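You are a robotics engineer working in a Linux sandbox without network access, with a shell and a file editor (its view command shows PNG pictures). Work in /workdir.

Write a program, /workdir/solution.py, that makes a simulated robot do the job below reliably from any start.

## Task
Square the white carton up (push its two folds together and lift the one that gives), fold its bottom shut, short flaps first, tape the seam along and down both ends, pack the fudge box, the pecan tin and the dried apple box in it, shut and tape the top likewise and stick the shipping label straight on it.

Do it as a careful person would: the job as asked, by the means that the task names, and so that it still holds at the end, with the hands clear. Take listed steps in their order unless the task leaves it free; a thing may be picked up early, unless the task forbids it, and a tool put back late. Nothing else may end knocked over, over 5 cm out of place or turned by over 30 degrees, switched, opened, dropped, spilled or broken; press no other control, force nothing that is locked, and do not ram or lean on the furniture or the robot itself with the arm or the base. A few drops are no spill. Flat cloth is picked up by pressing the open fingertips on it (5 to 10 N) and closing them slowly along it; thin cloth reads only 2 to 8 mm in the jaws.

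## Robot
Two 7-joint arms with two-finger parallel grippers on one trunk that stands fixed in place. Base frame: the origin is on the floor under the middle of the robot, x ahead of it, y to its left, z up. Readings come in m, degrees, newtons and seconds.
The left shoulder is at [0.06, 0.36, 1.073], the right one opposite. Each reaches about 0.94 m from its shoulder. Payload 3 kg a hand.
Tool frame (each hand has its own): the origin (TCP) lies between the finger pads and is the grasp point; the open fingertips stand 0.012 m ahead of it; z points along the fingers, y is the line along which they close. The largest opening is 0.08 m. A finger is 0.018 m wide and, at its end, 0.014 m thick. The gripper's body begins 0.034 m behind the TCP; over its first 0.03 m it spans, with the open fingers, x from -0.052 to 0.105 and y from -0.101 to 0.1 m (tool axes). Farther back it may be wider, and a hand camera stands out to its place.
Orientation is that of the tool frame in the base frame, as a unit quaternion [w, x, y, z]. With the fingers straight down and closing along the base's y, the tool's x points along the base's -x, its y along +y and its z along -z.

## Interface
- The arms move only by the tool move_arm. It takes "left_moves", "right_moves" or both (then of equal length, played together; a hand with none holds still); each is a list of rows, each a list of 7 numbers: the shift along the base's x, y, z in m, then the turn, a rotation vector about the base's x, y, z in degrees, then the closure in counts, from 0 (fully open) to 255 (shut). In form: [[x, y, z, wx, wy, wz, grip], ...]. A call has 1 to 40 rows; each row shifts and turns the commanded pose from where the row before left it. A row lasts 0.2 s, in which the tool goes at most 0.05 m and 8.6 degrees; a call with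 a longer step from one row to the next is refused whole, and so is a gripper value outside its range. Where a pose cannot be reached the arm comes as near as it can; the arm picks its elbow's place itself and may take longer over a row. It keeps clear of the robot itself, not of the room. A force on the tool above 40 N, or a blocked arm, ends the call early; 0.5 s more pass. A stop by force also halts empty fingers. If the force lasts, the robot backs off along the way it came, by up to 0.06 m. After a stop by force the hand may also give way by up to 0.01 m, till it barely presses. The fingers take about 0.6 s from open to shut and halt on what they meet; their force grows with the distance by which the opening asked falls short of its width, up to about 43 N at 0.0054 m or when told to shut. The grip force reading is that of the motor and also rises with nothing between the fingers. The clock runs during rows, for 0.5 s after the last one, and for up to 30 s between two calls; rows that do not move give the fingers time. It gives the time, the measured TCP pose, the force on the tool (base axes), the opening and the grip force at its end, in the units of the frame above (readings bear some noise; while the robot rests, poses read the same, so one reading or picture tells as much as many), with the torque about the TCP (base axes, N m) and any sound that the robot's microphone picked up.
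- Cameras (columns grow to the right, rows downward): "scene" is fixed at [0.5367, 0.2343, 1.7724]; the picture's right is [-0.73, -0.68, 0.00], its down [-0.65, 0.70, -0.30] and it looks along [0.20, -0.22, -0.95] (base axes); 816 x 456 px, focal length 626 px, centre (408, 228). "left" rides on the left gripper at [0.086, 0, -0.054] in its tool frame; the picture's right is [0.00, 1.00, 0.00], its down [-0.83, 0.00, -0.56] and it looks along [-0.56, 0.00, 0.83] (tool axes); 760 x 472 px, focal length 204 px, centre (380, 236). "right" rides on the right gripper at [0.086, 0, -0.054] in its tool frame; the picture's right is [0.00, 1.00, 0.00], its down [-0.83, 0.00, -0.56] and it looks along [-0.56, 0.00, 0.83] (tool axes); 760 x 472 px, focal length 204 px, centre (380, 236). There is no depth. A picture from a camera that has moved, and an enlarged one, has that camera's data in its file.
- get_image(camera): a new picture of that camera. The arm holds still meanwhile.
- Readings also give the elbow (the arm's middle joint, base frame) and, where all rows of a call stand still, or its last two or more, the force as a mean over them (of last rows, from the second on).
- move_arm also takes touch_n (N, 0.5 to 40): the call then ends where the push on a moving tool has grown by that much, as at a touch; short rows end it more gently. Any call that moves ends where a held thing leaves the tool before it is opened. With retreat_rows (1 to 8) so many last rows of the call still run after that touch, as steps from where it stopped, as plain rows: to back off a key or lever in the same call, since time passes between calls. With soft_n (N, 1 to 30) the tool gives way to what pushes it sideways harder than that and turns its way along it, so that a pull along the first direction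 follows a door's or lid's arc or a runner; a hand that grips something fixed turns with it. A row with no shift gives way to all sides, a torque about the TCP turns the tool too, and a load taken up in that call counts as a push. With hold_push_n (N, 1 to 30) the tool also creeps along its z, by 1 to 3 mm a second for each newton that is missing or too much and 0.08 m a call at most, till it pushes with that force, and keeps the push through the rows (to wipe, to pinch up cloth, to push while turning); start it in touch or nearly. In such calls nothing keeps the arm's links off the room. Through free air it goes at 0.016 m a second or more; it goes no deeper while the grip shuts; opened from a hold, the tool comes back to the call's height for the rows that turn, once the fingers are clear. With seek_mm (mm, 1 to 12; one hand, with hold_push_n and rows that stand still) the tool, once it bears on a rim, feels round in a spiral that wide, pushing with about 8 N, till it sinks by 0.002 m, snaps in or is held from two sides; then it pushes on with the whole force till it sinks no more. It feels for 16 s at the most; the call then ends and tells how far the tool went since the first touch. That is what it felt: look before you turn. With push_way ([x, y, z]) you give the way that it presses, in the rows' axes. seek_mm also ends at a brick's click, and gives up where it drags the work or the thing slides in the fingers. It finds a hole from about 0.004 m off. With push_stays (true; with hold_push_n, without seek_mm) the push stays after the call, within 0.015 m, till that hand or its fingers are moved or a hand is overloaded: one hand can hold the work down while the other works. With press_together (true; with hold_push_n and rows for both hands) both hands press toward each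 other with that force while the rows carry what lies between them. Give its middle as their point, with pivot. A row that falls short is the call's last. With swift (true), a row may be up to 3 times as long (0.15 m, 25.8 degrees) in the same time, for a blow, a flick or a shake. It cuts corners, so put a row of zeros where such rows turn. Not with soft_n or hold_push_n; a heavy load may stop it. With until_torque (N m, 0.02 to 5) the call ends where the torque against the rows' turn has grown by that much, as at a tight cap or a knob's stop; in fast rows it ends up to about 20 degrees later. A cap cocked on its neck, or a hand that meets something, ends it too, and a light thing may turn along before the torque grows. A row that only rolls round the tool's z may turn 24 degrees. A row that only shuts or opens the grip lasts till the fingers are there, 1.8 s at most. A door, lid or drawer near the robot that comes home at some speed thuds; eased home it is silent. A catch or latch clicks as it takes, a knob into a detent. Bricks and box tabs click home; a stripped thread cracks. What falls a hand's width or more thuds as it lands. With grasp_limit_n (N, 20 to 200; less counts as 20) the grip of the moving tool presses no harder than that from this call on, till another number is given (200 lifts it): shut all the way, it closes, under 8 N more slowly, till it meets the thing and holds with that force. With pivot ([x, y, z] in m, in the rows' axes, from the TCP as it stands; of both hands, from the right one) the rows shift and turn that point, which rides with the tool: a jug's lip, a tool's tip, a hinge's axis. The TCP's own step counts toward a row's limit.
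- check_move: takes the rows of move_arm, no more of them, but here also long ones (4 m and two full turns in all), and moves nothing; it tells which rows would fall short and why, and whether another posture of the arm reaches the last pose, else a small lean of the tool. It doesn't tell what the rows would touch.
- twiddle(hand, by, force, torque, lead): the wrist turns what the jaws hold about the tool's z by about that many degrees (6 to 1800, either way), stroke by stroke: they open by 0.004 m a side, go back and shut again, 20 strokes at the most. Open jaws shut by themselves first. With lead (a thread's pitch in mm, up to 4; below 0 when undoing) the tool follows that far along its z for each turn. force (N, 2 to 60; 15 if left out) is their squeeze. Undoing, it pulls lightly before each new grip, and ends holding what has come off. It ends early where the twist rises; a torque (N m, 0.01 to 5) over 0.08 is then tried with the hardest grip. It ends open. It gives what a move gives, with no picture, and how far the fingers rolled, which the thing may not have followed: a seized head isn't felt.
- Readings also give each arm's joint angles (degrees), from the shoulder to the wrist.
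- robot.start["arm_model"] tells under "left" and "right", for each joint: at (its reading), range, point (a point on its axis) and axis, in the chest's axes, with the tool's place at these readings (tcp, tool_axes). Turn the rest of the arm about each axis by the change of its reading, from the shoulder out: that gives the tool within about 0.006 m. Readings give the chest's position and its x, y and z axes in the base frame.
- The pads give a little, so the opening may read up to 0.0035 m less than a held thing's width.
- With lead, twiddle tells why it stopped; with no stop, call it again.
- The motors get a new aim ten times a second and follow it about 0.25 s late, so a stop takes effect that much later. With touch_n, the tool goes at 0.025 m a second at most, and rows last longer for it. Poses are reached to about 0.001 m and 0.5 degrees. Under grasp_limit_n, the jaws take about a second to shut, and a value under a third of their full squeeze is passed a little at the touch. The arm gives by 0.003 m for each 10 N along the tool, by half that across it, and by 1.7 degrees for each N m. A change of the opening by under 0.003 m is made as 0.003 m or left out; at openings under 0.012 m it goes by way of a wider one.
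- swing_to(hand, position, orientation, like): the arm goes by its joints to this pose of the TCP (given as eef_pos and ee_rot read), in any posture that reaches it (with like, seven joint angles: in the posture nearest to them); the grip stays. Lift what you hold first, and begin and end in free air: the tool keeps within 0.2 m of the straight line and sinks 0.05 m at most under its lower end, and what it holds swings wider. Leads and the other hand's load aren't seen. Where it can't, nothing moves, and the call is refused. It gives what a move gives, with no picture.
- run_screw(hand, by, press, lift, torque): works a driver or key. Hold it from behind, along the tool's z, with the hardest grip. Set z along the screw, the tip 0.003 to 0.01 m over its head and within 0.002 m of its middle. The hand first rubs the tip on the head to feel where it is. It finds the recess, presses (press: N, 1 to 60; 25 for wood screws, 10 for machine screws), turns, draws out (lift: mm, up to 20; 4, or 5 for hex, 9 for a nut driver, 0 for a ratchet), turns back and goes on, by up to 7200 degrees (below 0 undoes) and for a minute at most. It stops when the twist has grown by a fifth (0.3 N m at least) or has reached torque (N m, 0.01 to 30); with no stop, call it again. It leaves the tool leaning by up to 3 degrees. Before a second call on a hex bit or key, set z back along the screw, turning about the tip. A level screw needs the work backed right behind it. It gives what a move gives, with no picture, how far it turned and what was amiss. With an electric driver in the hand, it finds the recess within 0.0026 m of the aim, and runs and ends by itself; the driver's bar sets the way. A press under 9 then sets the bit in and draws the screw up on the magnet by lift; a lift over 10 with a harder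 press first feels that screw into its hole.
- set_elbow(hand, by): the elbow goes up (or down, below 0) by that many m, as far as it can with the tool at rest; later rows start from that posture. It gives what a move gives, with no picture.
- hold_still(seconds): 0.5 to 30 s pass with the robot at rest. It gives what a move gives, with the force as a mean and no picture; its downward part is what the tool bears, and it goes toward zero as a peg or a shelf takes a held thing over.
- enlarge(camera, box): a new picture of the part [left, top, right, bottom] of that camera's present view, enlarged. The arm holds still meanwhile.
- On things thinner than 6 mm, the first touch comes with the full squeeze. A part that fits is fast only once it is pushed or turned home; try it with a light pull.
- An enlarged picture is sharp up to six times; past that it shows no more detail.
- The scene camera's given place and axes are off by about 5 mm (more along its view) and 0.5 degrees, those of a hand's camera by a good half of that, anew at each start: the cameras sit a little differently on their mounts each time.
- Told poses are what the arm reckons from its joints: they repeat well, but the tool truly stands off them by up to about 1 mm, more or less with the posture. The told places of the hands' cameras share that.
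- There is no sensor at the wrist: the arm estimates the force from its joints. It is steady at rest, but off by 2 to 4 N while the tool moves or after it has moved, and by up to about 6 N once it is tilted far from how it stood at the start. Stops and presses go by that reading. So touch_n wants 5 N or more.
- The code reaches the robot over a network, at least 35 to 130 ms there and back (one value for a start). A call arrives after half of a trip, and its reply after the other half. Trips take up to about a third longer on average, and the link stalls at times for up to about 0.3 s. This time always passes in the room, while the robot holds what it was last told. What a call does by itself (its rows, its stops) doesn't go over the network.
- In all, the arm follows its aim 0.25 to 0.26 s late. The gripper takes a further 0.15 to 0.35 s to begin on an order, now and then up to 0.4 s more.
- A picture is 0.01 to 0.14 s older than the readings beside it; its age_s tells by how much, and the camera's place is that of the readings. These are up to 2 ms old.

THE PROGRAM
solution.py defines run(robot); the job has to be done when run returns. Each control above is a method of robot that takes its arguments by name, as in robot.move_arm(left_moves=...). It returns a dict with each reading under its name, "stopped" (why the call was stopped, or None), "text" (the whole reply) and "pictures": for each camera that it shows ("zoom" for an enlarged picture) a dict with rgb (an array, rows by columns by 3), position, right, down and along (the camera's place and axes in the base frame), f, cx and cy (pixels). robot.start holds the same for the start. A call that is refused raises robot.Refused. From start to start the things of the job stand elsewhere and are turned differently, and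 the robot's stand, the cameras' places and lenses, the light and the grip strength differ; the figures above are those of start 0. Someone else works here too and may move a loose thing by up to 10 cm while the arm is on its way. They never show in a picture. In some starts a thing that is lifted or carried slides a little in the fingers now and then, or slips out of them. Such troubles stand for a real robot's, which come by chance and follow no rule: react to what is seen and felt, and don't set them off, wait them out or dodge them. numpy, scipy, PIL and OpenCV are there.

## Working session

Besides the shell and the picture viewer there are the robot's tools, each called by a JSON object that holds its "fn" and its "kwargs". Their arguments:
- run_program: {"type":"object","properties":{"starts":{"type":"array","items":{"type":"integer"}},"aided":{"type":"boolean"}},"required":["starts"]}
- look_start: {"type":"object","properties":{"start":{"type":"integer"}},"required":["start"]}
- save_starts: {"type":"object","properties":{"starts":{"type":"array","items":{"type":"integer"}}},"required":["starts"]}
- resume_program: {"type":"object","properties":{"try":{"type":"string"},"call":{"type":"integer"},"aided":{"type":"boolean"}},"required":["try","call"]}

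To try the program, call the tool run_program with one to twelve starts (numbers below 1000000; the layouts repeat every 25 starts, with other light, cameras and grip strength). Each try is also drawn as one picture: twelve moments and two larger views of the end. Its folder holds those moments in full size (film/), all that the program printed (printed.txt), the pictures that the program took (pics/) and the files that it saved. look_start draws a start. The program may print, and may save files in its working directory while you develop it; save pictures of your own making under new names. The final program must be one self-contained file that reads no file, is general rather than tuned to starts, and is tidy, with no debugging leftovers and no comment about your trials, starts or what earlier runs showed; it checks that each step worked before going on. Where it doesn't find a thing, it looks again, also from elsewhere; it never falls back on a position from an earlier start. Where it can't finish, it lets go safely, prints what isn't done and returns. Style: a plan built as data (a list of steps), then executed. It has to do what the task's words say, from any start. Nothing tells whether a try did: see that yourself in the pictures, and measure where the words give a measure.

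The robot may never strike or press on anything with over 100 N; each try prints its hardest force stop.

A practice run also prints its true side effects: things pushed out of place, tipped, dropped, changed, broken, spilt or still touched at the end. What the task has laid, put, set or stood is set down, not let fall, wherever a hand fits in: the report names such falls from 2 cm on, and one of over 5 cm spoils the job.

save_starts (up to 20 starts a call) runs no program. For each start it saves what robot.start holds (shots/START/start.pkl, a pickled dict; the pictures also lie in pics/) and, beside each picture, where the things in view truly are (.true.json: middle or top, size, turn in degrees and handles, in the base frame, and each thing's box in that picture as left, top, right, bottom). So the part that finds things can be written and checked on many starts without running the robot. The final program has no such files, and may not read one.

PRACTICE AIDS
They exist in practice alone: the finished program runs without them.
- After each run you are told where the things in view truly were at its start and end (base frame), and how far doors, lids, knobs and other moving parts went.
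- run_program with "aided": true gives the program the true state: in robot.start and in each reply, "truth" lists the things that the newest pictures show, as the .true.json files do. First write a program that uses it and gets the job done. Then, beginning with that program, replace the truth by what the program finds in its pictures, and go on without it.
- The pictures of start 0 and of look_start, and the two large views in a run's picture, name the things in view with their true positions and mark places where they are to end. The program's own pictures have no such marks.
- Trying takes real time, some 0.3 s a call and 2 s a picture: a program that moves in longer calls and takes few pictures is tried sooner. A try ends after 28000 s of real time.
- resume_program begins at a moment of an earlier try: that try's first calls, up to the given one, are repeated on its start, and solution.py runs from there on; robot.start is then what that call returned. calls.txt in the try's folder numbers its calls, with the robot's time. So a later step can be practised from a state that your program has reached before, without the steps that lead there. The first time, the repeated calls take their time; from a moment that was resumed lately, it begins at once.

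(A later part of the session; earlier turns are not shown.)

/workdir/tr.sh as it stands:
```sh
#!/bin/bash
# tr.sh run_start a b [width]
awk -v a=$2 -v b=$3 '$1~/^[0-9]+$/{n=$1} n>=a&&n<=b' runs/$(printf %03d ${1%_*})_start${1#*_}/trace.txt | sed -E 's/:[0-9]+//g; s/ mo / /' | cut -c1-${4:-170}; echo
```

```bash
cd /workdir; ls; wc -l src/*; cat src/d_hand.py
```

```text
__pycache__
brief.sh
crop.py
dev
devk.py
devu.py
fake.sh
last.sh
lay.py
mk.py
mk.sh
mont.py
pic.py
pics
runs
shots
solution.py
src
start0
tab.py
tr.sh
v
   438 src/a_base.py
   552 src/b_see.py
   231 src/c_poses.py
   396 src/d_hand.py
   461 src/e_job.py
    49 src/f_run.py
  2127 total


# ---------------------------------------------------------------- getting about, looking, and moving loose things

Hold = namedtuple("Hold", "name hand grasp")
NOWHERE = np.empty((0, 3))


class Handling:
    """What the steps of the job have in common."""

    def __init__(self, robot):
        self.rig = Rig(robot)
        self.scene = Scene(self.rig)
        self.station = self.gun_home = self.held = None
        self.lost, self.outcomes, self.views = set(), [], {}

    def travel(self, place, goals, height=0.28, then=None, direct=False):
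        """Take the hands to their goals over the top of everything."""
        paths = {hand: over(place.inverse.pose(self.rig.aim[hand]), goal, height) for hand, goal in goals.items()}
        self.rig.fly(place, paths, then, direct)

    def go_home(self, *hands):
        """Take the hands to where they overlook the carton, elbows out."""
        rig = self.rig
        goals = {hand: self.station.pose(HOME[hand]) for hand in hands}
        goals = {hand: goal for hand, goal in goals.items() if np.linalg.norm(goal.p - rig.aim[hand].p) > 0.002}
        if goals:
            self.travel(BASE, goals, 0.2)
        for hand, goal in goals.items():
            rig.settle(hand, rig.arms[hand].solve(goal, ELBOW_OUT, 60, keep_elbow=True)[0])

    def make_way(self, hand, pose):
        """Take the other hand aside if this one is to come near its half of the table."""
        if hand * self.station.local(pose.p)[1] < 0.1:
            self.travel(BASE, {-hand: SURVEY[-hand].moved((-0.15, -0.2 * hand, 0))})

    def lookouts(self):
        """Ever more pictures of the table, from one place after another."""
        views = []
        if self.station:
            self.travel(self.station, PEERING)
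            views += self.scene.look(*HANDS)
        for x, y, apart, z in ((0, 0, 0, 0), (0.05, -0.08, 0, 0), (-0.05, 0.1, 0, 0.05), (-0.15, 0, 0.25, 0)):
            self.travel(BASE, {hand: pose.moved((x, y + hand * apart, z)) for hand, pose in SURVEY.items()})
            views += self.scene.look(*HANDS)
            yield views

    def observe(self, *guesses, hands=HANDS):
        """Look at the carton with free hands and tell how it is, starting from guesses."""
        scene = self.scene
        self.go_home(*hands)
        views = scene.look(*hands)
        if not scene.seek_carton(views, guesses or [scene.carton, *self.outcomes]):
            self.lost.add(CARTON)
            raise Trouble("the carton is not where it should be")
        self.views, self.outcomes = dict(zip(hands, views)), []
        return scene.carton

    # -------- after a mishap

    def let_go(self):
        """Set down what is held and take both hands off the work."""
        rig = self.rig
        for _ in range(3):
            if self.held:
                with suppress(Trouble):
                    rig.grip([self.held.hand], 0)
                    self.set_down(self.scene.things[self.held.name].place)
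        if self.held:
            self.lose()
        for hand in HANDS:
            with suppress(Trouble):
                rig.grip([hand], min(OPEN, rig.opening(hand) + 0.02))
                if rig.aim[hand].p[2] < 0.27:
                    rig.move(BASE, {hand: [rig.aim[hand].backed(0.045)]}, 0.015)
            with suppress(Trouble):
                rig.shift(hand, max(0, 0.3 - rig.aim[hand].p[2]) * Z)

    def lose(self):
        self.lost.add(self.held.name)
        self.held = None

    def recover(self):
        """See how the carton is now, and find what has been lost."""
        scene = self.scene
        if CARTON in self.lost:
            self.search(CARTON, scene.seek_lost_carton)
        elif self.station:
            self.observe()
        for name in list(self.lost):
            self.search(name, partial(scene.seek, name, lost=True))

    def search(self, name, seek):
        if not any(map(seek, self.lookouts())):
            raise Trouble(f"the {name} is not to be found")
        self.lost.remove(name)
        self.observe()

    def sight(self, name, *hands):
        """Look at a thing where it is thought to be and tell how it lies."""
        if not self.scene.seek(name, self.scene.look(*hands)):
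            self.lost.add(name)
            raise Trouble(f"the {name} is not where it should be")
        return self.scene.things[name]

    # -------- choosing grasps and places

    def feasible(self, hand, pose, chart):
        """Whether the hand can take a pose near the table, whose heights the chart gives."""
        return clears(pose, chart) and self.rig.arms[hand].reaches(pose)

    def holds(self, thing, neat):
        """The feasible ways to take a thing, best first. A neat one serves for packing it or taping with it."""
        teams, barred = [[LEFT], [RIGHT]] if thing.name == GUN else [[RIGHT, LEFT]], 0
        if neat and thing.name == GUN:
            teams = [[LEFT]] if self.station.local(thing.pose(GUN_GRASP).p)[1] > 0.1 else []
        elif neat:
            barred = ON_FLAPS * footprint(self.station.point(block((-0.135, 0.135), (-0.2, 0.2), [0])))
            teams = [[hand for hand in teams[0] if self.rig.arms[hand].slack(self.station.pose(packing(0.03 * hand, 0.2, 0))) > 0.008]]
        charts = [np.maximum(self.scene.heights([thing.name], margin), barred) for margin in (0.015, 0.005)[not neat:]]
        return (Hold(thing.name, hand, grasp) for hands, chart, grasp in product(teams, charts, grasps(thing, neat)) for hand in hands
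                if self.feasible(hand, thing.pose(grasp), chart))

    def onward(self, hold, neat, spot):
        """The poses that follow the hover over a thing, which is to be used or set down at the spot."""
        thing = self.scene.things[hold.name]
        pose = thing.pose(hold.grasp)
        if neat and hold.name == GUN:
            return [pose, *(passing()[:1] if thing.stance else self.poise())]
        return [pose, *over(pose, spot.pose(hold.grasp), 0.1)] if spot else [pose]

    def poise(self):
        """The poses for raising the gun beside the carton: far from the table's edge, and turned so that the elbow can swing."""
        chart, under = self.scene.heights(but=[GUN, CARTON], margin=0.02), lattice(((-0.04, 0.04), (-0.02, 0.22), (0, 0)), 0.02)
        spots = [self.station.shifted(x, 0.19, -25) for x in (0.11, 0.08, 0.05, 0.02)]
        spot = min(spots, key=lambda spot: cells(chart, spot.point(under)).max())
        return [spot.pose(rolling(0, z, slant)) for z, slant in ((0.045, 55), (self.scene.carton.rim + 0.06, 44))]

    def choose_hold(self, name, neat=False, spot=None):
        """The best way to take a thing that the arm can go through with, if there is one."""
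        rig, chart = self.rig, self.scene.heights(but=[name], margin=0)
        for hold in islice(self.holds(self.scene.things[name], neat), 30):
            then = self.onward(hold, neat, spot)
            if ((not spot or self.feasible(hold.hand, then[-1], chart))
                    and rig.route(hold.hand, over(rig.aim[hold.hand], hovering(then[0])), then)[1] < EASY):
                return hold
        return None

    def free_spot(self, hold, room):
        """The nearest place out of the way where a thing can be set down and taken again neatly, or failing that, taken in any way."""
        (name, hand, grasp), scene, rig = hold, self.scene, self.rig
        thing, arm, room = scene.things[name], rig.arms[hand], [self.station.point(WORK_ROOM), room]
        if name != GUN:
            room.append(hand_points(scene.things[GUN].pose(GUN_GRASP)))
        limit, inland = cv2.erode(ceiling(np.vstack(room)), np.ones((5, 5))), depth(scene.table) > 0.02
        chart, crowded = (scene.heights(but=[name], margin=margin) for margin in (0.01, 0.01 if name == GUN else 0.04))
        spots = [Place(x, y, thing.yaw + turn) for x, y, _ in GRID[::4, ::4][(inland & (crowded == 0) & (limit > 0))[::4, ::4]]
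                 for turn in (range(-180, 180, 20) if name == GUN else range(-90, 91, 30))]
        roof = thing.resting(BASE).roof()
        makeshift = None
        for spot in sorted(spots, key=lambda spot: spot.distance(thing) + 0.001 * abs(spot.yaw - thing.yaw)):
            top, pose = spot.point(roof), spot.pose(grasp)
            if (arm.slack(pose) > 0 and cells(inland, top).mean() > 0.93 and not cells(crowded, top).any() and not pokes(top, limit)
                    and self.feasible(hand, pose, chart) and rig.route(hand, [hovering(pose)], [pose], direct=True)[1] < EASY):
                if any(self.handy(later, spot) for later in self.holds(thing.resting(spot), neat=True)):
                    return spot
                if not makeshift and spot.distance(arm.shoulder) < 0.72 and spot.distance(thing) + 0.001 * abs(spot.yaw - thing.yaw) > 0.08:
                    makeshift = spot
        if not makeshift:
            raise Trouble(f"there is no room for the {name}")
        return makeshift

    def handy(self, hold, spot):
        """Whether the hold is well within reach when the thing lies at the spot, and turned to suit the wrist."""
        arm, pose = self.rig.arms[hold.hand], spot.pose(hold.grasp)
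        twist = wrap(bearing(pose.R[:, 0]) - bearing(pose.p - arm.shoulder))
        return arm.slack(pose) > 0.02 and (-85 < twist < -40 if hold.name == GUN else abs(twist - 30 * hold.hand) < 45)

    # -------- taking and setting down

    def approach(self, name, neat=False, spot=None):
        """Come down close over a thing that is seen to lie still, and tell how to take it."""
        rig, things = self.rig, self.scene.things
        for _ in range(4):
            thing, hold = things[name], self.choose_hold(name, neat, spot)
            if not hold:
                raise Trouble(f"the {name} can't be reached")
            then = self.onward(hold, neat, spot)
            self.make_way(hold.hand, then[0])
            self.travel(BASE, {hold.hand: hovering(then[0])}, then={hold.hand: then})
            if self.lies_still(thing, hold.hand):
                rig.move(things[name], {hold.hand: [hold.grasp.backed(0.025).moved(0.01 * Z)] * 3}, 0.02)
                if self.scene.confirms(name, self.scene.look(hold.hand)):
                    return hold
        raise Trouble(f"the {name} does not stay in its place")

    def lies_still(self, thing, hand):
        seen = self.sight(thing.name, *HANDS if thing.askew else [hand])
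        turn = wrap(seen.yaw - thing.yaw, thing.period)
        if seen.stance == thing.stance:
            self.scene.things[thing.name] = seen.turned_to(thing.yaw + turn)
        return seen.stance == thing.stance and seen.place.distance(thing) < 0.012 and abs(turn) < 12

    def check_held(self):
        name, hand, _ = self.held
        if self.rig.opening(hand) < 0.012:
            self.lose()
            raise Trouble(f"the {name} is not in the hand")

    def take(self, hold, neat=True):
        (name, hand, grasp), rig = hold, self.rig
        thing = self.scene.things[name]
        if name == GUN:
            self.gun_home = self.gun_home or thing.place
        rig.move(thing, {hand: [grasp.backed(0.025), grasp]}, 0.007)
        self.held = hold
        rig.move(thing, {hand: [grasp.jaws(0)] * (1 if neat else 8)}, grasp_limit_n=200 if name == GUN else 20)
        self.check_held()
        if neat and abs(rig.opening(hand) - (np.ptp(HANDLE[:, 1]) if name == GUN else thing.size[1])) > 0.015:
            self.lose()
            raise Trouble(f"the {name} is askew in the hand")
        rig.shift(hand, 0.02 * Z, 0.01)

    def carry(self, goal):
        """Take what is held to a pose of the hand, as low as the things on the way allow; the heavy gun goes round the carton."""
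        (name, hand, grasp), start = self.held, self.rig.aim[self.held.hand]
        roof, chart = self.scene.things[name].resting(BASE).roof(), self.scene.heights(but=[name], margin=0.02)
        bulk = np.vstack([(np.vstack([roof, roof * (1, 1, 0)]) - grasp.p) @ grasp.R, HAND_POINTS])
        for height, bend in product(sweep(0.05, 0.5, 0.01), (0, 0.05, 0.1) if name == GUN else [0]):
            way = [pose.moved(max(0, height - pose.p[2]) * Z).jaws(0) for pose in (start, goal)]
            if bend:
                straight = between(*way)
                way.insert(1, straight[len(straight) // 2].moved(bend * Y))
            points = np.vstack([bulk @ pose.R.T + pose.p for pose in way[:1] + line(way)])
            if (points[:, 2] > cells(chart, points) + 0.025).all():
                break
        self.rig.fly(BASE, {hand: way + [goal.jaws(0)]}, direct=name == GUN)
        self.check_held()

    def lower(self, pose):
        """Bring what is held down to the pose, or only till it meets something; tell whether it got there."""
        rig, hand = self.rig, self.held.hand
        with suppress(Trouble):
            rig.move(BASE, {hand: [pose.jaws(0)]}, 0.005, touch_n=20)
        return rig.pose(hand).p[2] < pose.p[2] + 0.008

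    def set_down(self, spot):
        self.check_held()
        (name, hand, grasp), rig = self.held, self.rig
        self.carry(spot.pose(grasp.moved(0.045 * Z)))
        landed = self.lower(spot.pose(grasp.moved(0.0015 * Z)))
        rig.grip([hand], grasp.w)
        self.held, self.scene.things[name] = None, self.scene.things[name].resting(spot)
        if not landed:
            self.lost.add(name)
            raise Trouble(f"the {name} has not come down flat")
        rig.move(spot, {hand: [grasp.moved(0.03 * Z), grasp.moved(0.11 * Z)]}, 0.03)

    def transfer(self, name, room=NOWHERE, spot=None):
        """Move a thing to the spot, or else to a handy place outside the room."""
        hold = self.approach(name, spot=spot)
        spot = spot or self.free_spot(hold, room)
        self.take(hold, neat=False)
        self.set_down(spot)
        self.go_home(hold.hand)
        self.go_home(*HANDS)

    def make_handy(self, name, room=NOWHERE):
        """See to it that a thing lies outside the room and can be taken neatly."""
        for _ in range(3):
            if not pokes(self.scene.things[name].roof(), ceiling(room)) and self.choose_hold(name, neat=True):
                return
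            self.uncover(name, room)
            self.transfer(name, room)

    def uncover(self, name, room):
        """If a thing can't be taken, part it from its neighbours."""
        scene, thing = self.scene, self.scene.things[name]
        around = thing.place.point(lattice(((-0.12, 0.12), (-0.12, 0.12), (0, 0)), 0.015))
        beside = pokes(scene.carton.place.point(LID), ceiling(around)) and not scene.carton.lying and not scene.carton.holds(thing)
        if beside and not self.choose_hold(name):
            self.slide(self.place_off(thing))
        for other in sorted((scene.things[other] for other in LOOSE if other != name), key=thing.place.distance):
            if (thing.place.distance(other) < 0.2 and not scene.carton.holds(other)
                    and not self.choose_hold(name) and self.choose_hold(other.name)):
                self.transfer(other.name, np.vstack([room, around]))
        if name == GUN and not self.choose_hold(name):
            self.shove_gun()

    # -------- shifting the carton

    def pinch(self, *hands):
        self.rig.grip(hands, 0, grasp_limit_n=200)
        if not all(0.0015 < self.rig.opening(hand) < 0.007 for hand in hands):
            raise Trouble("the flap is not between the fingers")

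    def place_off(self, thing):
        """The place farthest from the thing that the carton can be slid to."""
        carton, chart = self.scene.carton, self.scene.heights(but=[CARTON, *self.scene.contents()], margin=0)
        bare = (chart == 0) & (depth(self.scene.table) > 0.01)
        places = [carton.place.shifted(x, y) for x, y, _ in lattice(((-0.03, 0.09), (-0.15, 0.15), (0, 0)), 0.03)]
        return max((place for place in places
                    if all(cells(bare, carton.place.toward(place, part).point(LID)).all() for part in (0.5, 1))
                    and all(self.feasible(side, place.pose(sliding(side, carton, 0.03, 70)), chart) for side in HANDS)),
                   key=thing.place.distance, default=carton.place)

    def slide(self, goal):
        """Take the standing carton between both hands and slide it to the goal."""
        rig, carton, start = self.rig, self.scene.carton, self.scene.carton.place
        way, chart = [start.toward(goal, part) for part in sweep(0, 1, 0.2)], self.scene.heights(but=[CARTON, *self.scene.contents()])
        tilts = both(lambda side: next((tilt for tilt in (79, 70) if all(
            clears(place.pose(sliding(side, carton, 0.02, tilt)), chart, 0.015) for place in way)), 60))

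        def poses(*gaps_and_lifts):
            return both(lambda side: [sliding(side, carton, gap, tilts[side]).moved(lift * Z) for gap, lift in gaps_and_lifts])

        steps, held = ((0.04, 0.07), (0.03, 0.02), (0.01, 0)), poses((-0.007, 0.004))
        self.outcomes = [carton.at(goal)]
        rig.fly(start, poses(steps[0]), poses(*steps), direct=True)
        rig.move(start, poses(*steps), 0.02)
        rig.move(start, poses((0, 0), (-0.007, 0)), 0.004)
        if carton.spread:
            self.pinch(*HANDS)
        rig.move(BASE, both(lambda side: [place.pose(held[side][0]) for place in way]), 0.012)
        rig.move(goal, poses((-0.007, 0), (0, 0)), 0.004)
        rig.grip(HANDS, rig.aim[LEFT].w)
        rig.move(goal, poses(*steps[::-1]), 0.02)
        self.observe(carton.at(goal))

    def centre(self):
        """See to it that the standing carton is at the station."""
        for _ in range(2):
            carton = self.scene.carton
            if self.station.distance(carton) > 0.025 or abs(carton.yaw - self.station.yaw) > 8:
                self.slide(self.station)

    # -------- righting a fallen gun

    def shove_gun(self):
        """Tip the gun off its edge if it stands on one and that can be done, or else draw it nearer, so that it is left with room."""
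        rig, scene, gun = self.rig, self.scene, self.scene.things[GUN]
        chart, whole = scene.heights(but=[GUN], margin=0.005), scene.heights(margin=0)
        leeway = np.minimum(depth((chart == 0) & scene.table), 0.01)
        for choices in (toppling(gun) if gun.stance > 1 else [], drawing(gun, rig.arms[LEFT].shoulder)):
            strokes = [stroke for _, some in sorted(choices, key=lambda choice: -cells(leeway, choice[0]).sum()) for stroke in some]
            for stroke, hand in product(strokes, HANDS):
                if (clears(stroke[0], whole) and all(self.feasible(hand, pose, chart) for pose in stroke)
                        and rig.route(hand, over(rig.aim[hand], stroke[0]), stroke)[1] < EASY):
                    self.make_way(hand, stroke[0])
                    self.travel(BASE, {hand: stroke[0].moved(0.04 * Z)}, then={hand: stroke})
                    self.lost.add(GUN)
                    rig.move(BASE, {hand: stroke}, 0.007)
                    self.recover()
                    return
        self.lost.add(GUN)
        raise Trouble("the tape gun can't be got at")

    def roll_gun_over(self):
        """Hold the gun up, and let the right hand roll it round by the end of its handle."""
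        rig, gun = self.rig, self.scene.things[GUN]
        left, turn = passing()[0], [passing(roll)[1] for roll in sweep(0, -180, 30)]
        self.make_way(LEFT, left)
        self.take(self.approach(GUN, neat=True))
        self.carry(left)
        self.travel(BASE, {RIGHT: turn[0].backed(0.045).jaws(0.06)}, then={RIGHT: turn})
        rig.move(BASE, {RIGHT: [turn[0].jaws(0.06)]}, 0.015)
        self.lost.add(GUN)
        self.hand_over(LEFT, 0.07)
        rig.move(BASE, {RIGHT: turn})
        rig.move(BASE, {LEFT: [left.jaws(0.06)]}, 0.015)
        self.hand_over(RIGHT, 0.045)
        self.make_way(LEFT, left)
        self.held, self.scene.things[GUN] = Hold(GUN, LEFT, GUN_GRASP), gun._replace(stance=0)
        self.set_down(gun.place.shifted(0, -2 * GUN_GRASP.p[1]))
        self.recover()

    def hand_over(self, giver, distance):
        rig = self.rig
        rig.grip([-giver], 0, grasp_limit_n=200)
        if rig.opening(-giver) < 0.015:
            raise Trouble("the tape gun is not in the other hand")
        rig.grip([giver], 0.06)
        rig.move(BASE, {giver: [rig.aim[giver].backed(distance)]}, 0.02)

    def ready_gun(self):
        """See to it that the gun lies on its proper side, handy and out of the way."""
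        for _ in range(4):
            if self.scene.things[GUN].stance > 1:
                self.shove_gun()
                continue
            self.make_handy(GUN, self.station.point(WORK_ROOM))
            if not self.scene.things[GUN].stance:
                return
            self.roll_gun_over()
        raise Trouble("the tape gun does not lie on its proper side")
```

```bash
cd /workdir; ./tr.sh 82_216 1 30 220
```

```text
1 4s travel<lookouts |l p[660 520 420] w80.0 F[-1 -2 -1] q[-18 20 -9 81 33 96 62] |r p[659 -202 420] w80.0 F[-1 -2 -2] q[-14 8 21 101 33 71 86] 
2 5s travel<lookouts |r p[660 -201 420] w80.0 F[-1 -3 -3] q[-14 8 21 100 33 71 86] 
3 6s travel<lookouts |r p[660 -200 420] w80.0 F[-1 -3 -2] q[-14 8 21 100 33 71 86] 
##     carton 5 [ 0.716  0.283 15.   ] [2 0 0 0 0] lying err [0 -3 0 0 0 0 0 0]  
##     see 5 tape gun [1 -5 -1]  
##     see 5 fudge box [1 4 1]  
##     see 5 pecan tin [3 -7 0]  
##     see 5 dried apple box [-2 -0 1]  
##     see label feeder [  0.867  -0.05  -14.625   0.      0.      0.      0.   ]
## 1 make room @5 6s
6 14s travel<go_home |l p[726 405 300] w80.0 F[1 -1 -1] q[-20 39 1 77 56 99 56] |r p[564 -83 300] w80.0 F[2 -0 -0] q[-11 4 27 130 83 57 52] 
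7 16s sw go_home<clear_table |l p[727 405 300] w80.0 F[2 -2 -3] q[-48 47 43 78 32 86 66] 
8 20s travel<make_way |r p[510 -399 420] w80.0 F[0 1 -1] q[-31 -15 11 123 35 86 62] 
9 28s travel<approach |l p[817 74 165] w80.0 F[-1 -1 1] q[-8 67 53 62 -56 62 -154] 
10 29s travel<approach |l p[817 74 165] w80.0 F[-1 -2 0] q[-8 67 54 62 -56 62 -154] 
11 30s travel<approach |l p[815 72 167] w80.0 F[-1 -2 -0] q[-8 66 53 62 -56 62 -153] 
##     see 12 pecan tin [-1 1 0]  
13 32s approach<transfer |l p[809 83 91] w80.0 F[0 -2 -0] q[-9 70 49 65 -58 55 -151] 
15 33s travel<make_way |r p[510 -399 420] w80.0 F[-1 0 -0] q[-31 -15 11 123 35 86 62] 
16 36s travel<approach |l p[815 81 168] w80.0 F[-1 -1 1] q[-9 65 53 64 -56 62 -153] 
##     see 17 pecan tin [-2 -1 0]   MOVED [-62 -66] 0
18 43s travel<approach |r p[722 -36 296] w80.0 F[-1 -2 2] q[2 34 32 83 -24 59 -95] 
##    TROUBLE 18 Trouble('the right hand fell short of its aim')
## Could not make room: the right hand fell short of its aim.
19 44s let_go |l p[815 81 167] w80.0 F[-0 -1 -1] q[-9 65 53 64 -55 62 -153] 
20 45s let_go |l p[808 92 193] w80.0 F[13 5 -29] q[-9 62 52 64 -54 66 -151] |r p[720 -35 315] w78.4 F[-13 -5 30] q[1 32 33 85 -23 56 -96] 
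##    ! 20 45s let_go |l p[808 92 193] w80.0 F[13 5 -29] q[-9 62 52 64 -54 66 -151] |r p[720 -35 315] w78.4 F[-13 -5 30] q[1 32 33 85 -23 56 -96] 
21 46s let_go |l p[808 98 199] w80.0 F[-2 -0 -0] q[-8 61 51 64 -54 67 -151] 
##    ! 21 46s let_go |l p[808 98 199] w80.0 F[-2 -0 -0] q[-8 61 51 64 -54 67 -151] stopped in row 2 (left hand): the force on the tool passed its limit at 57 N (the readings are from after the stop) (hand on the other a
22 47s let_go |r p[721 -33 321] w80.0 F[0 1 4] q[0 31 33 86 -23 55 -96] 
23 48s let_go |r p[721 -33 320] w80.0 F[0 1 4] q[0 31 33 86 -23 55 -96] 
24 56s travel<go_home |l p[725 401 299] w80.0 F[0 -1 -1] q[-46 46 40 78 33 88 65] |r p[565 -84 299] w80.0 F[-1 1 -1] q[-18 4 35 131 84 56 52] 
25 58s travel<go_home |l p[725 401 301] w80.0 F[1 -0 -2] q[-46 46 40 78 33 88 66] |r p[565 -84 299] w80.0 F[-1 2 -1] q[-18 4 35 131 84 56 52] 
26 59s travel<go_home |l p[727 404 300] w80.0 F[2 0 -2] q[-47 46 40 79 34 87 65] |r p[564 -83 300] w80.0 F[-1 2 -1] q[-18 4 35 130 83 56 52] 
##     carton 28 [ 0.717  0.281 15.   ] [4 1 1 2 5] [0.92 0.   0.02]
## 1 make room @28 59s
29 70s travel<approach |r p[750 15 166] w80.0 F[2 -0 1] q[12 53 28 68 -36 58 -118] 
##     see 30 pecan tin [-1 -0 0]  
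```

```bash
cd /workdir; cat src/a_base.py
```

```text
"""Square up a flat carton, shut and tape its bottom, pack it, shut and tape its top and label it.

Lengths are in metres and angles in degrees. Heights count from the table top. Each thing has its
own frame (a Place); in the carton's, x runs across it away from the robot and y along it to the left.
"""
import math
from collections import Counter, namedtuple
from contextlib import suppress
from functools import partial
from itertools import islice, product

import cv2
import numpy as np
from scipy.spatial.transform import Rotation

X, Y, Z = np.eye(3)
LEFT, RIGHT = 1, -1
HANDS = (LEFT, RIGHT)
NAME = {LEFT: "left", RIGHT: "right"}
TABLE_TOP = 0.74 * Z


class Trouble(Exception):
    """A step did not go as it should."""


# ---------------------------------------------------------------- geometry

def cos(angle):
    return math.cos(math.radians(angle))


def sin(angle):
    return math.sin(math.radians(angle))


def wrap(angle, period=360):
    return (angle + period / 2) % period - period / 2


def bearing(v):
    return math.degrees(math.atan2(v[1], v[0]))


def vec(*values):
    return np.array(values, float)


def unit(v):
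    return v / np.linalg.norm(v)


def rot(axis, angle):
    return cv2.Rodrigues(axis * math.radians(angle))[0]


def rotvec(R):
    return Rotation.from_matrix(R).as_rotvec(degrees=True)


def sweep(start, end, step):
    """Evenly spaced values from start to end, at most step apart."""
    return np.linspace(start, end, math.ceil(abs(end - start) / step) + 1)


def lean(side, angle):
    """Tool axes of a hand that leans out to that side from upright, its camera on the inside."""
    along = -Z * cos(angle) - side * Y * sin(angle)
    camera = Z * sin(angle) - side * Y * cos(angle)
    return np.column_stack([camera, np.cross(along, camera), along])


def reaching(angle):
    """Tool axes of a hand that points along x by that angle from straight down, its camera ahead."""
    return rot(Z, -90) @ lean(RIGHT, angle)


def block(xs, ys, zs):
    return np.array([(x, y, z) for x in xs for y in ys for z in zs], float)


def lattice(sides, spacing):
    return block(*(sweep(*ends, spacing) for ends in sides))


def drum(x, y, radius, zs):
    return np.array([(x + radius * cos(a), y + radius * sin(a), z) for a in range(0, 360, 20) for z in zs])


class Pose(namedtuple("Pose", "p R w")):
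    """A hand's position, axes and jaw opening."""

    def moved(self, shift):
        return Pose(self.p + shift, self.R, self.w)

    def turned(self, R):
        return Pose(R @ self.p, R @ self.R, self.w)

    def backed(self, distance):
        return self.moved(-distance * self.R[:, 2])

    def jaws(self, opening):
        return Pose(self.p, self.R, opening)


class Place(namedtuple("Place", "x y yaw")):
    """A frame that lies on the table."""

    def point(self, p):
        return np.asarray(p) @ rot(Z, self.yaw).T + (self.x, self.y, 0)

    def local(self, p):
        return (np.asarray(p) - (self.x, self.y, 0)) @ rot(Z, self.yaw)

    @property
    def inverse(self):
        return Place(*self.local((0, 0, 0))[:2], -self.yaw)

    def pose(self, pose):
        return pose.turned(rot(Z, self.yaw)).moved((self.x, self.y, 0))

    def shifted(self, x, y, turn=0):
        return Place(*self.point((x, y, 0))[:2], self.yaw + turn)

    def toward(self, other, part):
        return Place(*(a + (b - a) * part for a, b in zip(self, other)))

    def distance(self, other):
        return math.hypot(self[0] - other[0], self[1] - other[1])


BASE = Place(0, 0, 0)


# ---------------------------------------------------------------- the robot

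TIP, PAD, FINGER, OPEN = 0.0115, 0.009, 0.014, 0.08
HAND_BODY = [
    ((-0.022, 0.022), (-0.103, 0.103), (-0.11, -0.037)),
    ((-0.052, -0.028), (-0.016, 0.016), (-0.083, -0.048)),
    ((0.072, 0.112), (-0.016, 0.016), (-0.088, -0.052)),
    ((-0.042, 0.042), (-0.042, 0.042), (-0.29, -0.11)),
]
HAND_POINTS = np.vstack([lattice(sides, 0.02) for sides in HAND_BODY])
ELBOW_OUT = vec(-40, 40, 45, 105, 70, 60, 35)
EASY, CLEAR = 3, 0.22
AMONG_THINGS, GENTLE_STEP = 0.07, 0.012
POSTURES = [ELBOW_OUT, vec(0, 45, 0, 85, 0, 50, -40), vec(0, 45, 0, 85, 0, 50, -160)]


def finger_blocks(opening):
    half = opening / 2
    return [((-PAD, PAD), (side * (half + inner), side * (half + outer)), zs) for side in (1, -1)
            for inner, outer, zs in ((0, FINGER, (-0.008, TIP)), (0.005, 0.025, (-0.04, -0.02)))]


def hand_points(pose):
    return np.vstack([HAND_POINTS] + [block(*sides) for sides in finger_blocks(pose.w)]) @ pose.R.T + pose.p


def tip_at(point, R, edge, opening):
    """The pose that puts the line x = edge of the fingertips at the point."""
    return Pose(point - R @ vec(edge, 0, TIP), R, opening)


def jacobian(tool, points, axes):
    return np.vstack([np.cross(axes, tool - points).T, 0.3 * axes.T])


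class Arm:
    """An arm's kinematics."""

    def __init__(self, model, chest, chest_axes):
        turn = np.array(chest_axes, float).T
        self.zero = np.array(model["at"], float)
        self.low, self.high = np.array(model["range"], float).T + ((2,), (-2,))
        self.points = np.array(model["point"]) @ turn.T + chest
        self.axes = np.array([unit(turn @ axis) for axis in model["axis"]])
        self.tcp = turn @ model["tcp"] + chest
        self.tool = Rotation.from_matrix(turn @ np.array(model["tool_axes"]).T).as_matrix()
        self.shoulder = self.points[0]

    def forward(self, joints):
        """The tool's position and axes, and each joint's point and axis."""
        R, shift = np.eye(3), np.zeros(3)
        points, axes = np.empty((2, 7, 3))
        for i, angle in enumerate(joints - self.zero):
            points[i], axes[i] = R @ self.points[i] + shift, R @ self.axes[i]
            R = R @ rot(self.axes[i], angle)
            shift = points[i] - R @ self.points[i]
        return R @ self.tcp + shift, R @ self.tool, points, axes

    def solve(self, pose, joints, rounds=25, keep_elbow=False):
        """Joint angles near the given ones that reach the pose, and by how much they miss it."""
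        joints = np.array(joints, float)
        for _ in range(rounds):
            p, R, points, axes = self.forward(joints)
            error = np.r_[pose.p - p, 0.3 * cv2.Rodrigues(pose.R @ R.T)[0].ravel()]
            miss = np.linalg.norm(error)
            if miss < 3e-4:
                break
            error *= min(1, 0.08 / miss)
            rates = jacobian(p, points, axes)
            rates[:, 2] *= not keep_elbow
            for _ in range(2):
                change = rates.T @ np.linalg.solve(rates @ rates.T + 4e-4 * np.eye(6), error)
                stuck = np.where(change < 0, joints <= self.low, joints >= self.high)
                if not stuck.any():
                    break
                rates[:, stuck] = 0
            joints = np.clip(joints + np.degrees(change), self.low, self.high)
        return joints, miss

    def margin(self, joints):
        return np.minimum(joints - self.low, self.high - joints).min()

    def follow(self, poses, joints):
        """The joint angles after tracking the poses, and the strain of that: over EASY the arm may fall short."""
        strain = 0
        for pose in poses:
            reached, miss = self.solve(pose, joints)
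            leap, margin = np.abs(reached - joints).max(), self.margin(reached)
            strain = max(strain, 2000 * max(0, miss - 0.0005) + 0.1 * max(0, leap - 25) + 0.15 * max(0, 15 - margin))
            joints = reached
        return joints, strain

    def swivel(self, pose, joints, way):
        """The postures for the pose that follow one another as the elbow swings one way."""
        postures, heading = [], way * np.eye(7)[2]
        for _ in range(12):
            p, _, points, axes = self.forward(joints)
            idle = np.linalg.svd(jacobian(p, points, axes))[2][-1]
            heading = idle * np.sign(idle @ heading)
            joints, miss = self.solve(pose, np.clip(joints + 15 * heading, self.low, self.high))
            if miss > 0.001 or abs(joints[0]) > 115:
                break
            postures.append(joints)
        return postures

    def reaches(self, pose):
        """Whether some posture takes the pose well within the joints' ranges."""
        found = (self.solve(pose, start, 50) for start in POSTURES)
        return self.slack(pose) > 0.004 and any(miss < 0.001 and self.margin(joints) > 6 for joints, miss in found)

    def slack(self, pose):
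        """How much farther the arm could stretch at this pose."""
        x, y, z = ((self.shoulder - pose.backed(0.21).p) @ pose.R).T
        return 0.718 - np.hypot(np.hypot(x, y) - 0.088, z)

    def drawn_in(self, pose):
        """The pose, moved level toward the shoulder if it would stretch the arm out."""
        return pose.moved(unit((self.shoulder - pose.backed(0.21).p) * (1, 1, 0)) * max(0, 0.012 - self.slack(pose)))


def between(start, end, long_way=False):
    """Poses that tip the tool over by the shortest way and roll it the short or the long way round."""
    axis = np.cross(start.R[:, 2], end.R[:, 2])
    tilt = math.degrees(math.atan2(np.linalg.norm(axis), start.R[:, 2] @ end.R[:, 2]))
    axis = unit(axis) if tilt > 1e-3 else X
    roll = rotvec((rot(axis, tilt) @ start.R).T @ end.R)[2]
    roll -= 360 * np.sign(roll) * long_way
    count = int(max(np.linalg.norm(end.p - start.p) / 0.045, math.hypot(tilt, roll) / 8.3)) + 1
    return [Pose(start.p + (end.p - start.p) * part, rot(axis, tilt * part) @ start.R @ rot(Z, roll * part), end.w)
            for part in np.arange(1, count + 1) / count]


def line(poses):
    return [pose for start, end in zip(poses, poses[1:]) for pose in between(start, end)]


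def over(start, goal, height=0.28):
    """The corners of a way to the goal that keeps at least so high."""
    return [pose.moved(Z * (height - pose.p[2])) for pose in (start, goal) if pose.p[2] < height - 0.01] + [goal]


class Rig:
    """The robot's controls, in terms of poses."""

    def __init__(self, robot):
        self.robot, self.reading = robot, robot.start
        chest = np.array(robot.start["chest position"]) - TABLE_TOP
        self.arms = {h: Arm(robot.start["arm_model"][NAME[h]], chest, robot.start["chest axes"]) for h in HANDS}
        self.aim = {h: self.pose(h) for h in HANDS}

    def read(self, hand, key):
        return np.array(self.reading[f"{NAME[hand]}_{key}"], float)

    def pose(self, hand):
        R = Rotation.from_quat(np.roll(self.read(hand, "ee_rot"), -1)).as_matrix()
        return Pose(self.read(hand, "eef_pos") - TABLE_TOP, R, self.opening(hand))

    def opening(self, hand):
        return float(self.read(hand, "gripper_width"))

    def joints(self, hand):
        return self.read(hand, "joint angles")

    def force(self, hand):
        return self.read(hand, "mean force" if f"{NAME[hand]}_mean force" in self.reading else "force")

    def give(self, hand):
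        """How far the hand is held off its aim."""
        return self.pose(hand).p - self.aim[hand].p

    def resync(self, hands):
        for hand in hands:
            self.aim[hand] = self.pose(hand).jaws(self.aim[hand].w)

    def note(self, reading):
        self.reading = reading
        if reading["stopped"]:
            self.resync(HANDS)
            raise Trouble(f"a move was stopped ({reading['stopped']})")

    def move(self, place, paths, step=0.04, turn=8, **options):
        """Take each hand in straight lines through its poses, which are given in the place's frame."""
        rows = {hand: [] for hand in paths}
        for i in range(max(map(len, paths.values()))):
            legs, needs = {}, [1]
            for hand, path in paths.items():
                start, end = self.aim[hand], place.pose(path[min(i, len(path) - 1)])
                legs[hand], self.aim[hand] = np.r_[end.p - start.p, rotvec(end.R @ start.R.T)], end
                sinking = -legs[hand][2] * (hand_points(end)[:, 2].min() < AMONG_THINGS)
                needs += np.linalg.norm(legs[hand][:3]) / step, np.linalg.norm(legs[hand][3:]) / turn, sinking / GENTLE_STEP
            count = math.ceil(max(needs) - 1e-6)
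            for hand, leg in legs.items():
                closure = float(np.clip(255 * (1 - self.aim[hand].w / OPEN), 0, 255))
                rows[hand] += [(leg / count).tolist() + [closure]] * count
        for first in range(0, max(map(len, rows.values())), 40):
            moves = {f"{NAME[hand]}_moves": rows[hand][first:first + 40] for hand in paths}
            self.note(self.robot.move_arm(**moves, **options))
        short = [hand for hand in paths if np.linalg.norm(self.give(hand)) > 0.025]
        if short:
            self.resync(short)
            raise Trouble(f"the {NAME[short[0]]} hand fell short of its aim")

    def route(self, hand, poses, then=(), direct=False):
        """A way through the poses that suits the joints, also for the poses that follow then, and its strain."""
        arm, legs = self.arms[hand], list(zip([self.aim[hand], *poses], poses))
        turning = np.argmax([np.linalg.norm(rotvec(end.R @ start.R.T)) for start, end in legs])
        choices = []
        for long_way in (False, True):
            path = [pose for index, leg in enumerate(legs) for pose in between(*leg, long_way and index == turning)]
            path[:-1] = [arm.drawn_in(pose) if pose.p[2] > CLEAR else pose for pose in path[:-1]]
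            joints, strain = arm.follow(path + line([poses[-1], *then]), self.joints(hand))
            choices.append((strain + 2.5 * long_way + 0.3 * max(0, abs(joints[6] + 45) - 150), long_way, path, strain))
            if direct or choices[0][0] < 2.5:
                break
        return min(choices)[2:]

    def fly(self, place, paths, then=None, direct=False):
        """Go fast through free air, in a way that also suits the paths that follow then."""
        routes, later = {}, {}
        for hand, path in paths.items():
            later[hand] = [place.pose(pose) for pose in then[hand]] if then else []
            route = self.route(hand, [place.pose(pose) for pose in path], later[hand], direct)[0]
            self.limber(hand, route + later[hand])
            routes[hand] = self.vault(hand, route, later[hand])
        self.move(BASE, routes, 0.049, 8.5)
        self.trim(routes)
        for hand in routes:
            self.limber(hand, later[hand])

    def trim(self, hands):
        """Bring hands in free air right to their aims, off which they drift wherever an arm falls short on the way."""
        astray = {hand: [self.aim[hand]] for hand in hands if np.linalg.norm(self.give(hand)) > 0.0015
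                  or np.linalg.norm(rotvec(self.pose(hand).R.T @ self.aim[hand].R)) > 1}
        if astray:
            self.move(BASE, astray)
            self.resync(astray)
            self.move(BASE, astray)

    def swing(self, hand, pose, like):
        """Go by the joints to the pose, in the posture nearest to the given one; tell whether there was a way to it."""
        orientation = np.roll(Rotation.from_matrix(pose.R).as_quat(), 1)
        try:
            self.note(self.robot.swing_to(hand=NAME[hand], position=(pose.p + TABLE_TOP).tolist(),
                                          orientation=orientation.tolist(), like=like.tolist()))
        except self.robot.Refused:
            return False
        self.aim[hand] = pose.jaws(self.aim[hand].w)
        return True

    def settle(self, hand, posture):
        """Take the posture where the hand is, unless the arm nearly has it."""
        if np.abs(self.joints(hand) - posture).max() > 40:
            self.swing(hand, self.aim[hand], posture)

    def limber(self, hand, poses):
        """If the coming poses would strain the arm and the hand is well clear, swing the elbow to where it suits them."""
        arm, joints, start = self.arms[hand], self.joints(hand), self.aim[hand]
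        path = line([start, *poses])
        least, best = arm.follow(path, joints)[1], []
        for way in (1, -1) if least > EASY / 2 and start.p[2] > CLEAR else ():
            postures = arm.swivel(start, joints, way)
            for count in range(2, len(postures) + 1, 2):
                if (cost := arm.follow(path, postures[count - 1])[1] + 0.2 * count) < least:
                    least, best = cost, postures[:count]
        for posture in best[::-4][::-1]:
            self.swing(hand, start, posture)

    def vault(self, hand, route, later):
        """If the route is too much for the arm, go by the joints over its high part. Give what is left of it."""
        arm, high = self.arms[hand], [index for index, pose in enumerate(route) if pose.p[2] > CLEAR]
        later = line([route[-1], *later])
        strain = arm.follow(route + later, self.joints(hand))[1]
        if not high or strain < 2 * EASY:
            return route
        rest = route[high[-1]:]
        postures = [arm.solve(rest[0], start, 60)[0] for start in POSTURES]
        strains = [arm.follow(rest + later, posture)[1] for posture in postures]
        if min(strains) > strain / 2:
            return route
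        self.move(BASE, {hand: route[:high[0] + 1]}, 0.049, 8.5)
        return rest if self.swing(hand, rest[0], postures[np.argmin(strains)]) else route[high[0]:]

    def shift(self, hand, by, step=0.04):
        self.move(BASE, {hand: [self.aim[hand].moved(by)]}, step)

    def grip(self, hands, opening, **options):
        self.move(BASE, {hand: [self.aim[hand].jaws(opening)] for hand in hands}, **options)

    def solids(self, camera):
        """The parts of the robot that may stand in the view of a hand's camera."""
        parts = []
        for hand in HANDS:
            pose, joints = self.pose(hand), self.arms[hand].forward(self.joints(hand))[2]
            fingers = [block(*sides) for sides in finger_blocks(pose.w)]
            near = [np.vstack(fingers[:2]), np.vstack(fingers[2:])]
            if hand != camera:
                near += [block(*sides) for sides in HAND_BODY]
                bulk = block(*[(-0.06, 0.06)] * 3)
                parts.append(np.vstack([joints[3] + bulk, joints[5] + bulk]))
            parts += [points @ pose.R.T + pose.p for points in near]
        return parts

    def picture(self, hand):
        return self.robot.get_image(camera=NAME[hand])["pictures"][NAME[hand]]
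```

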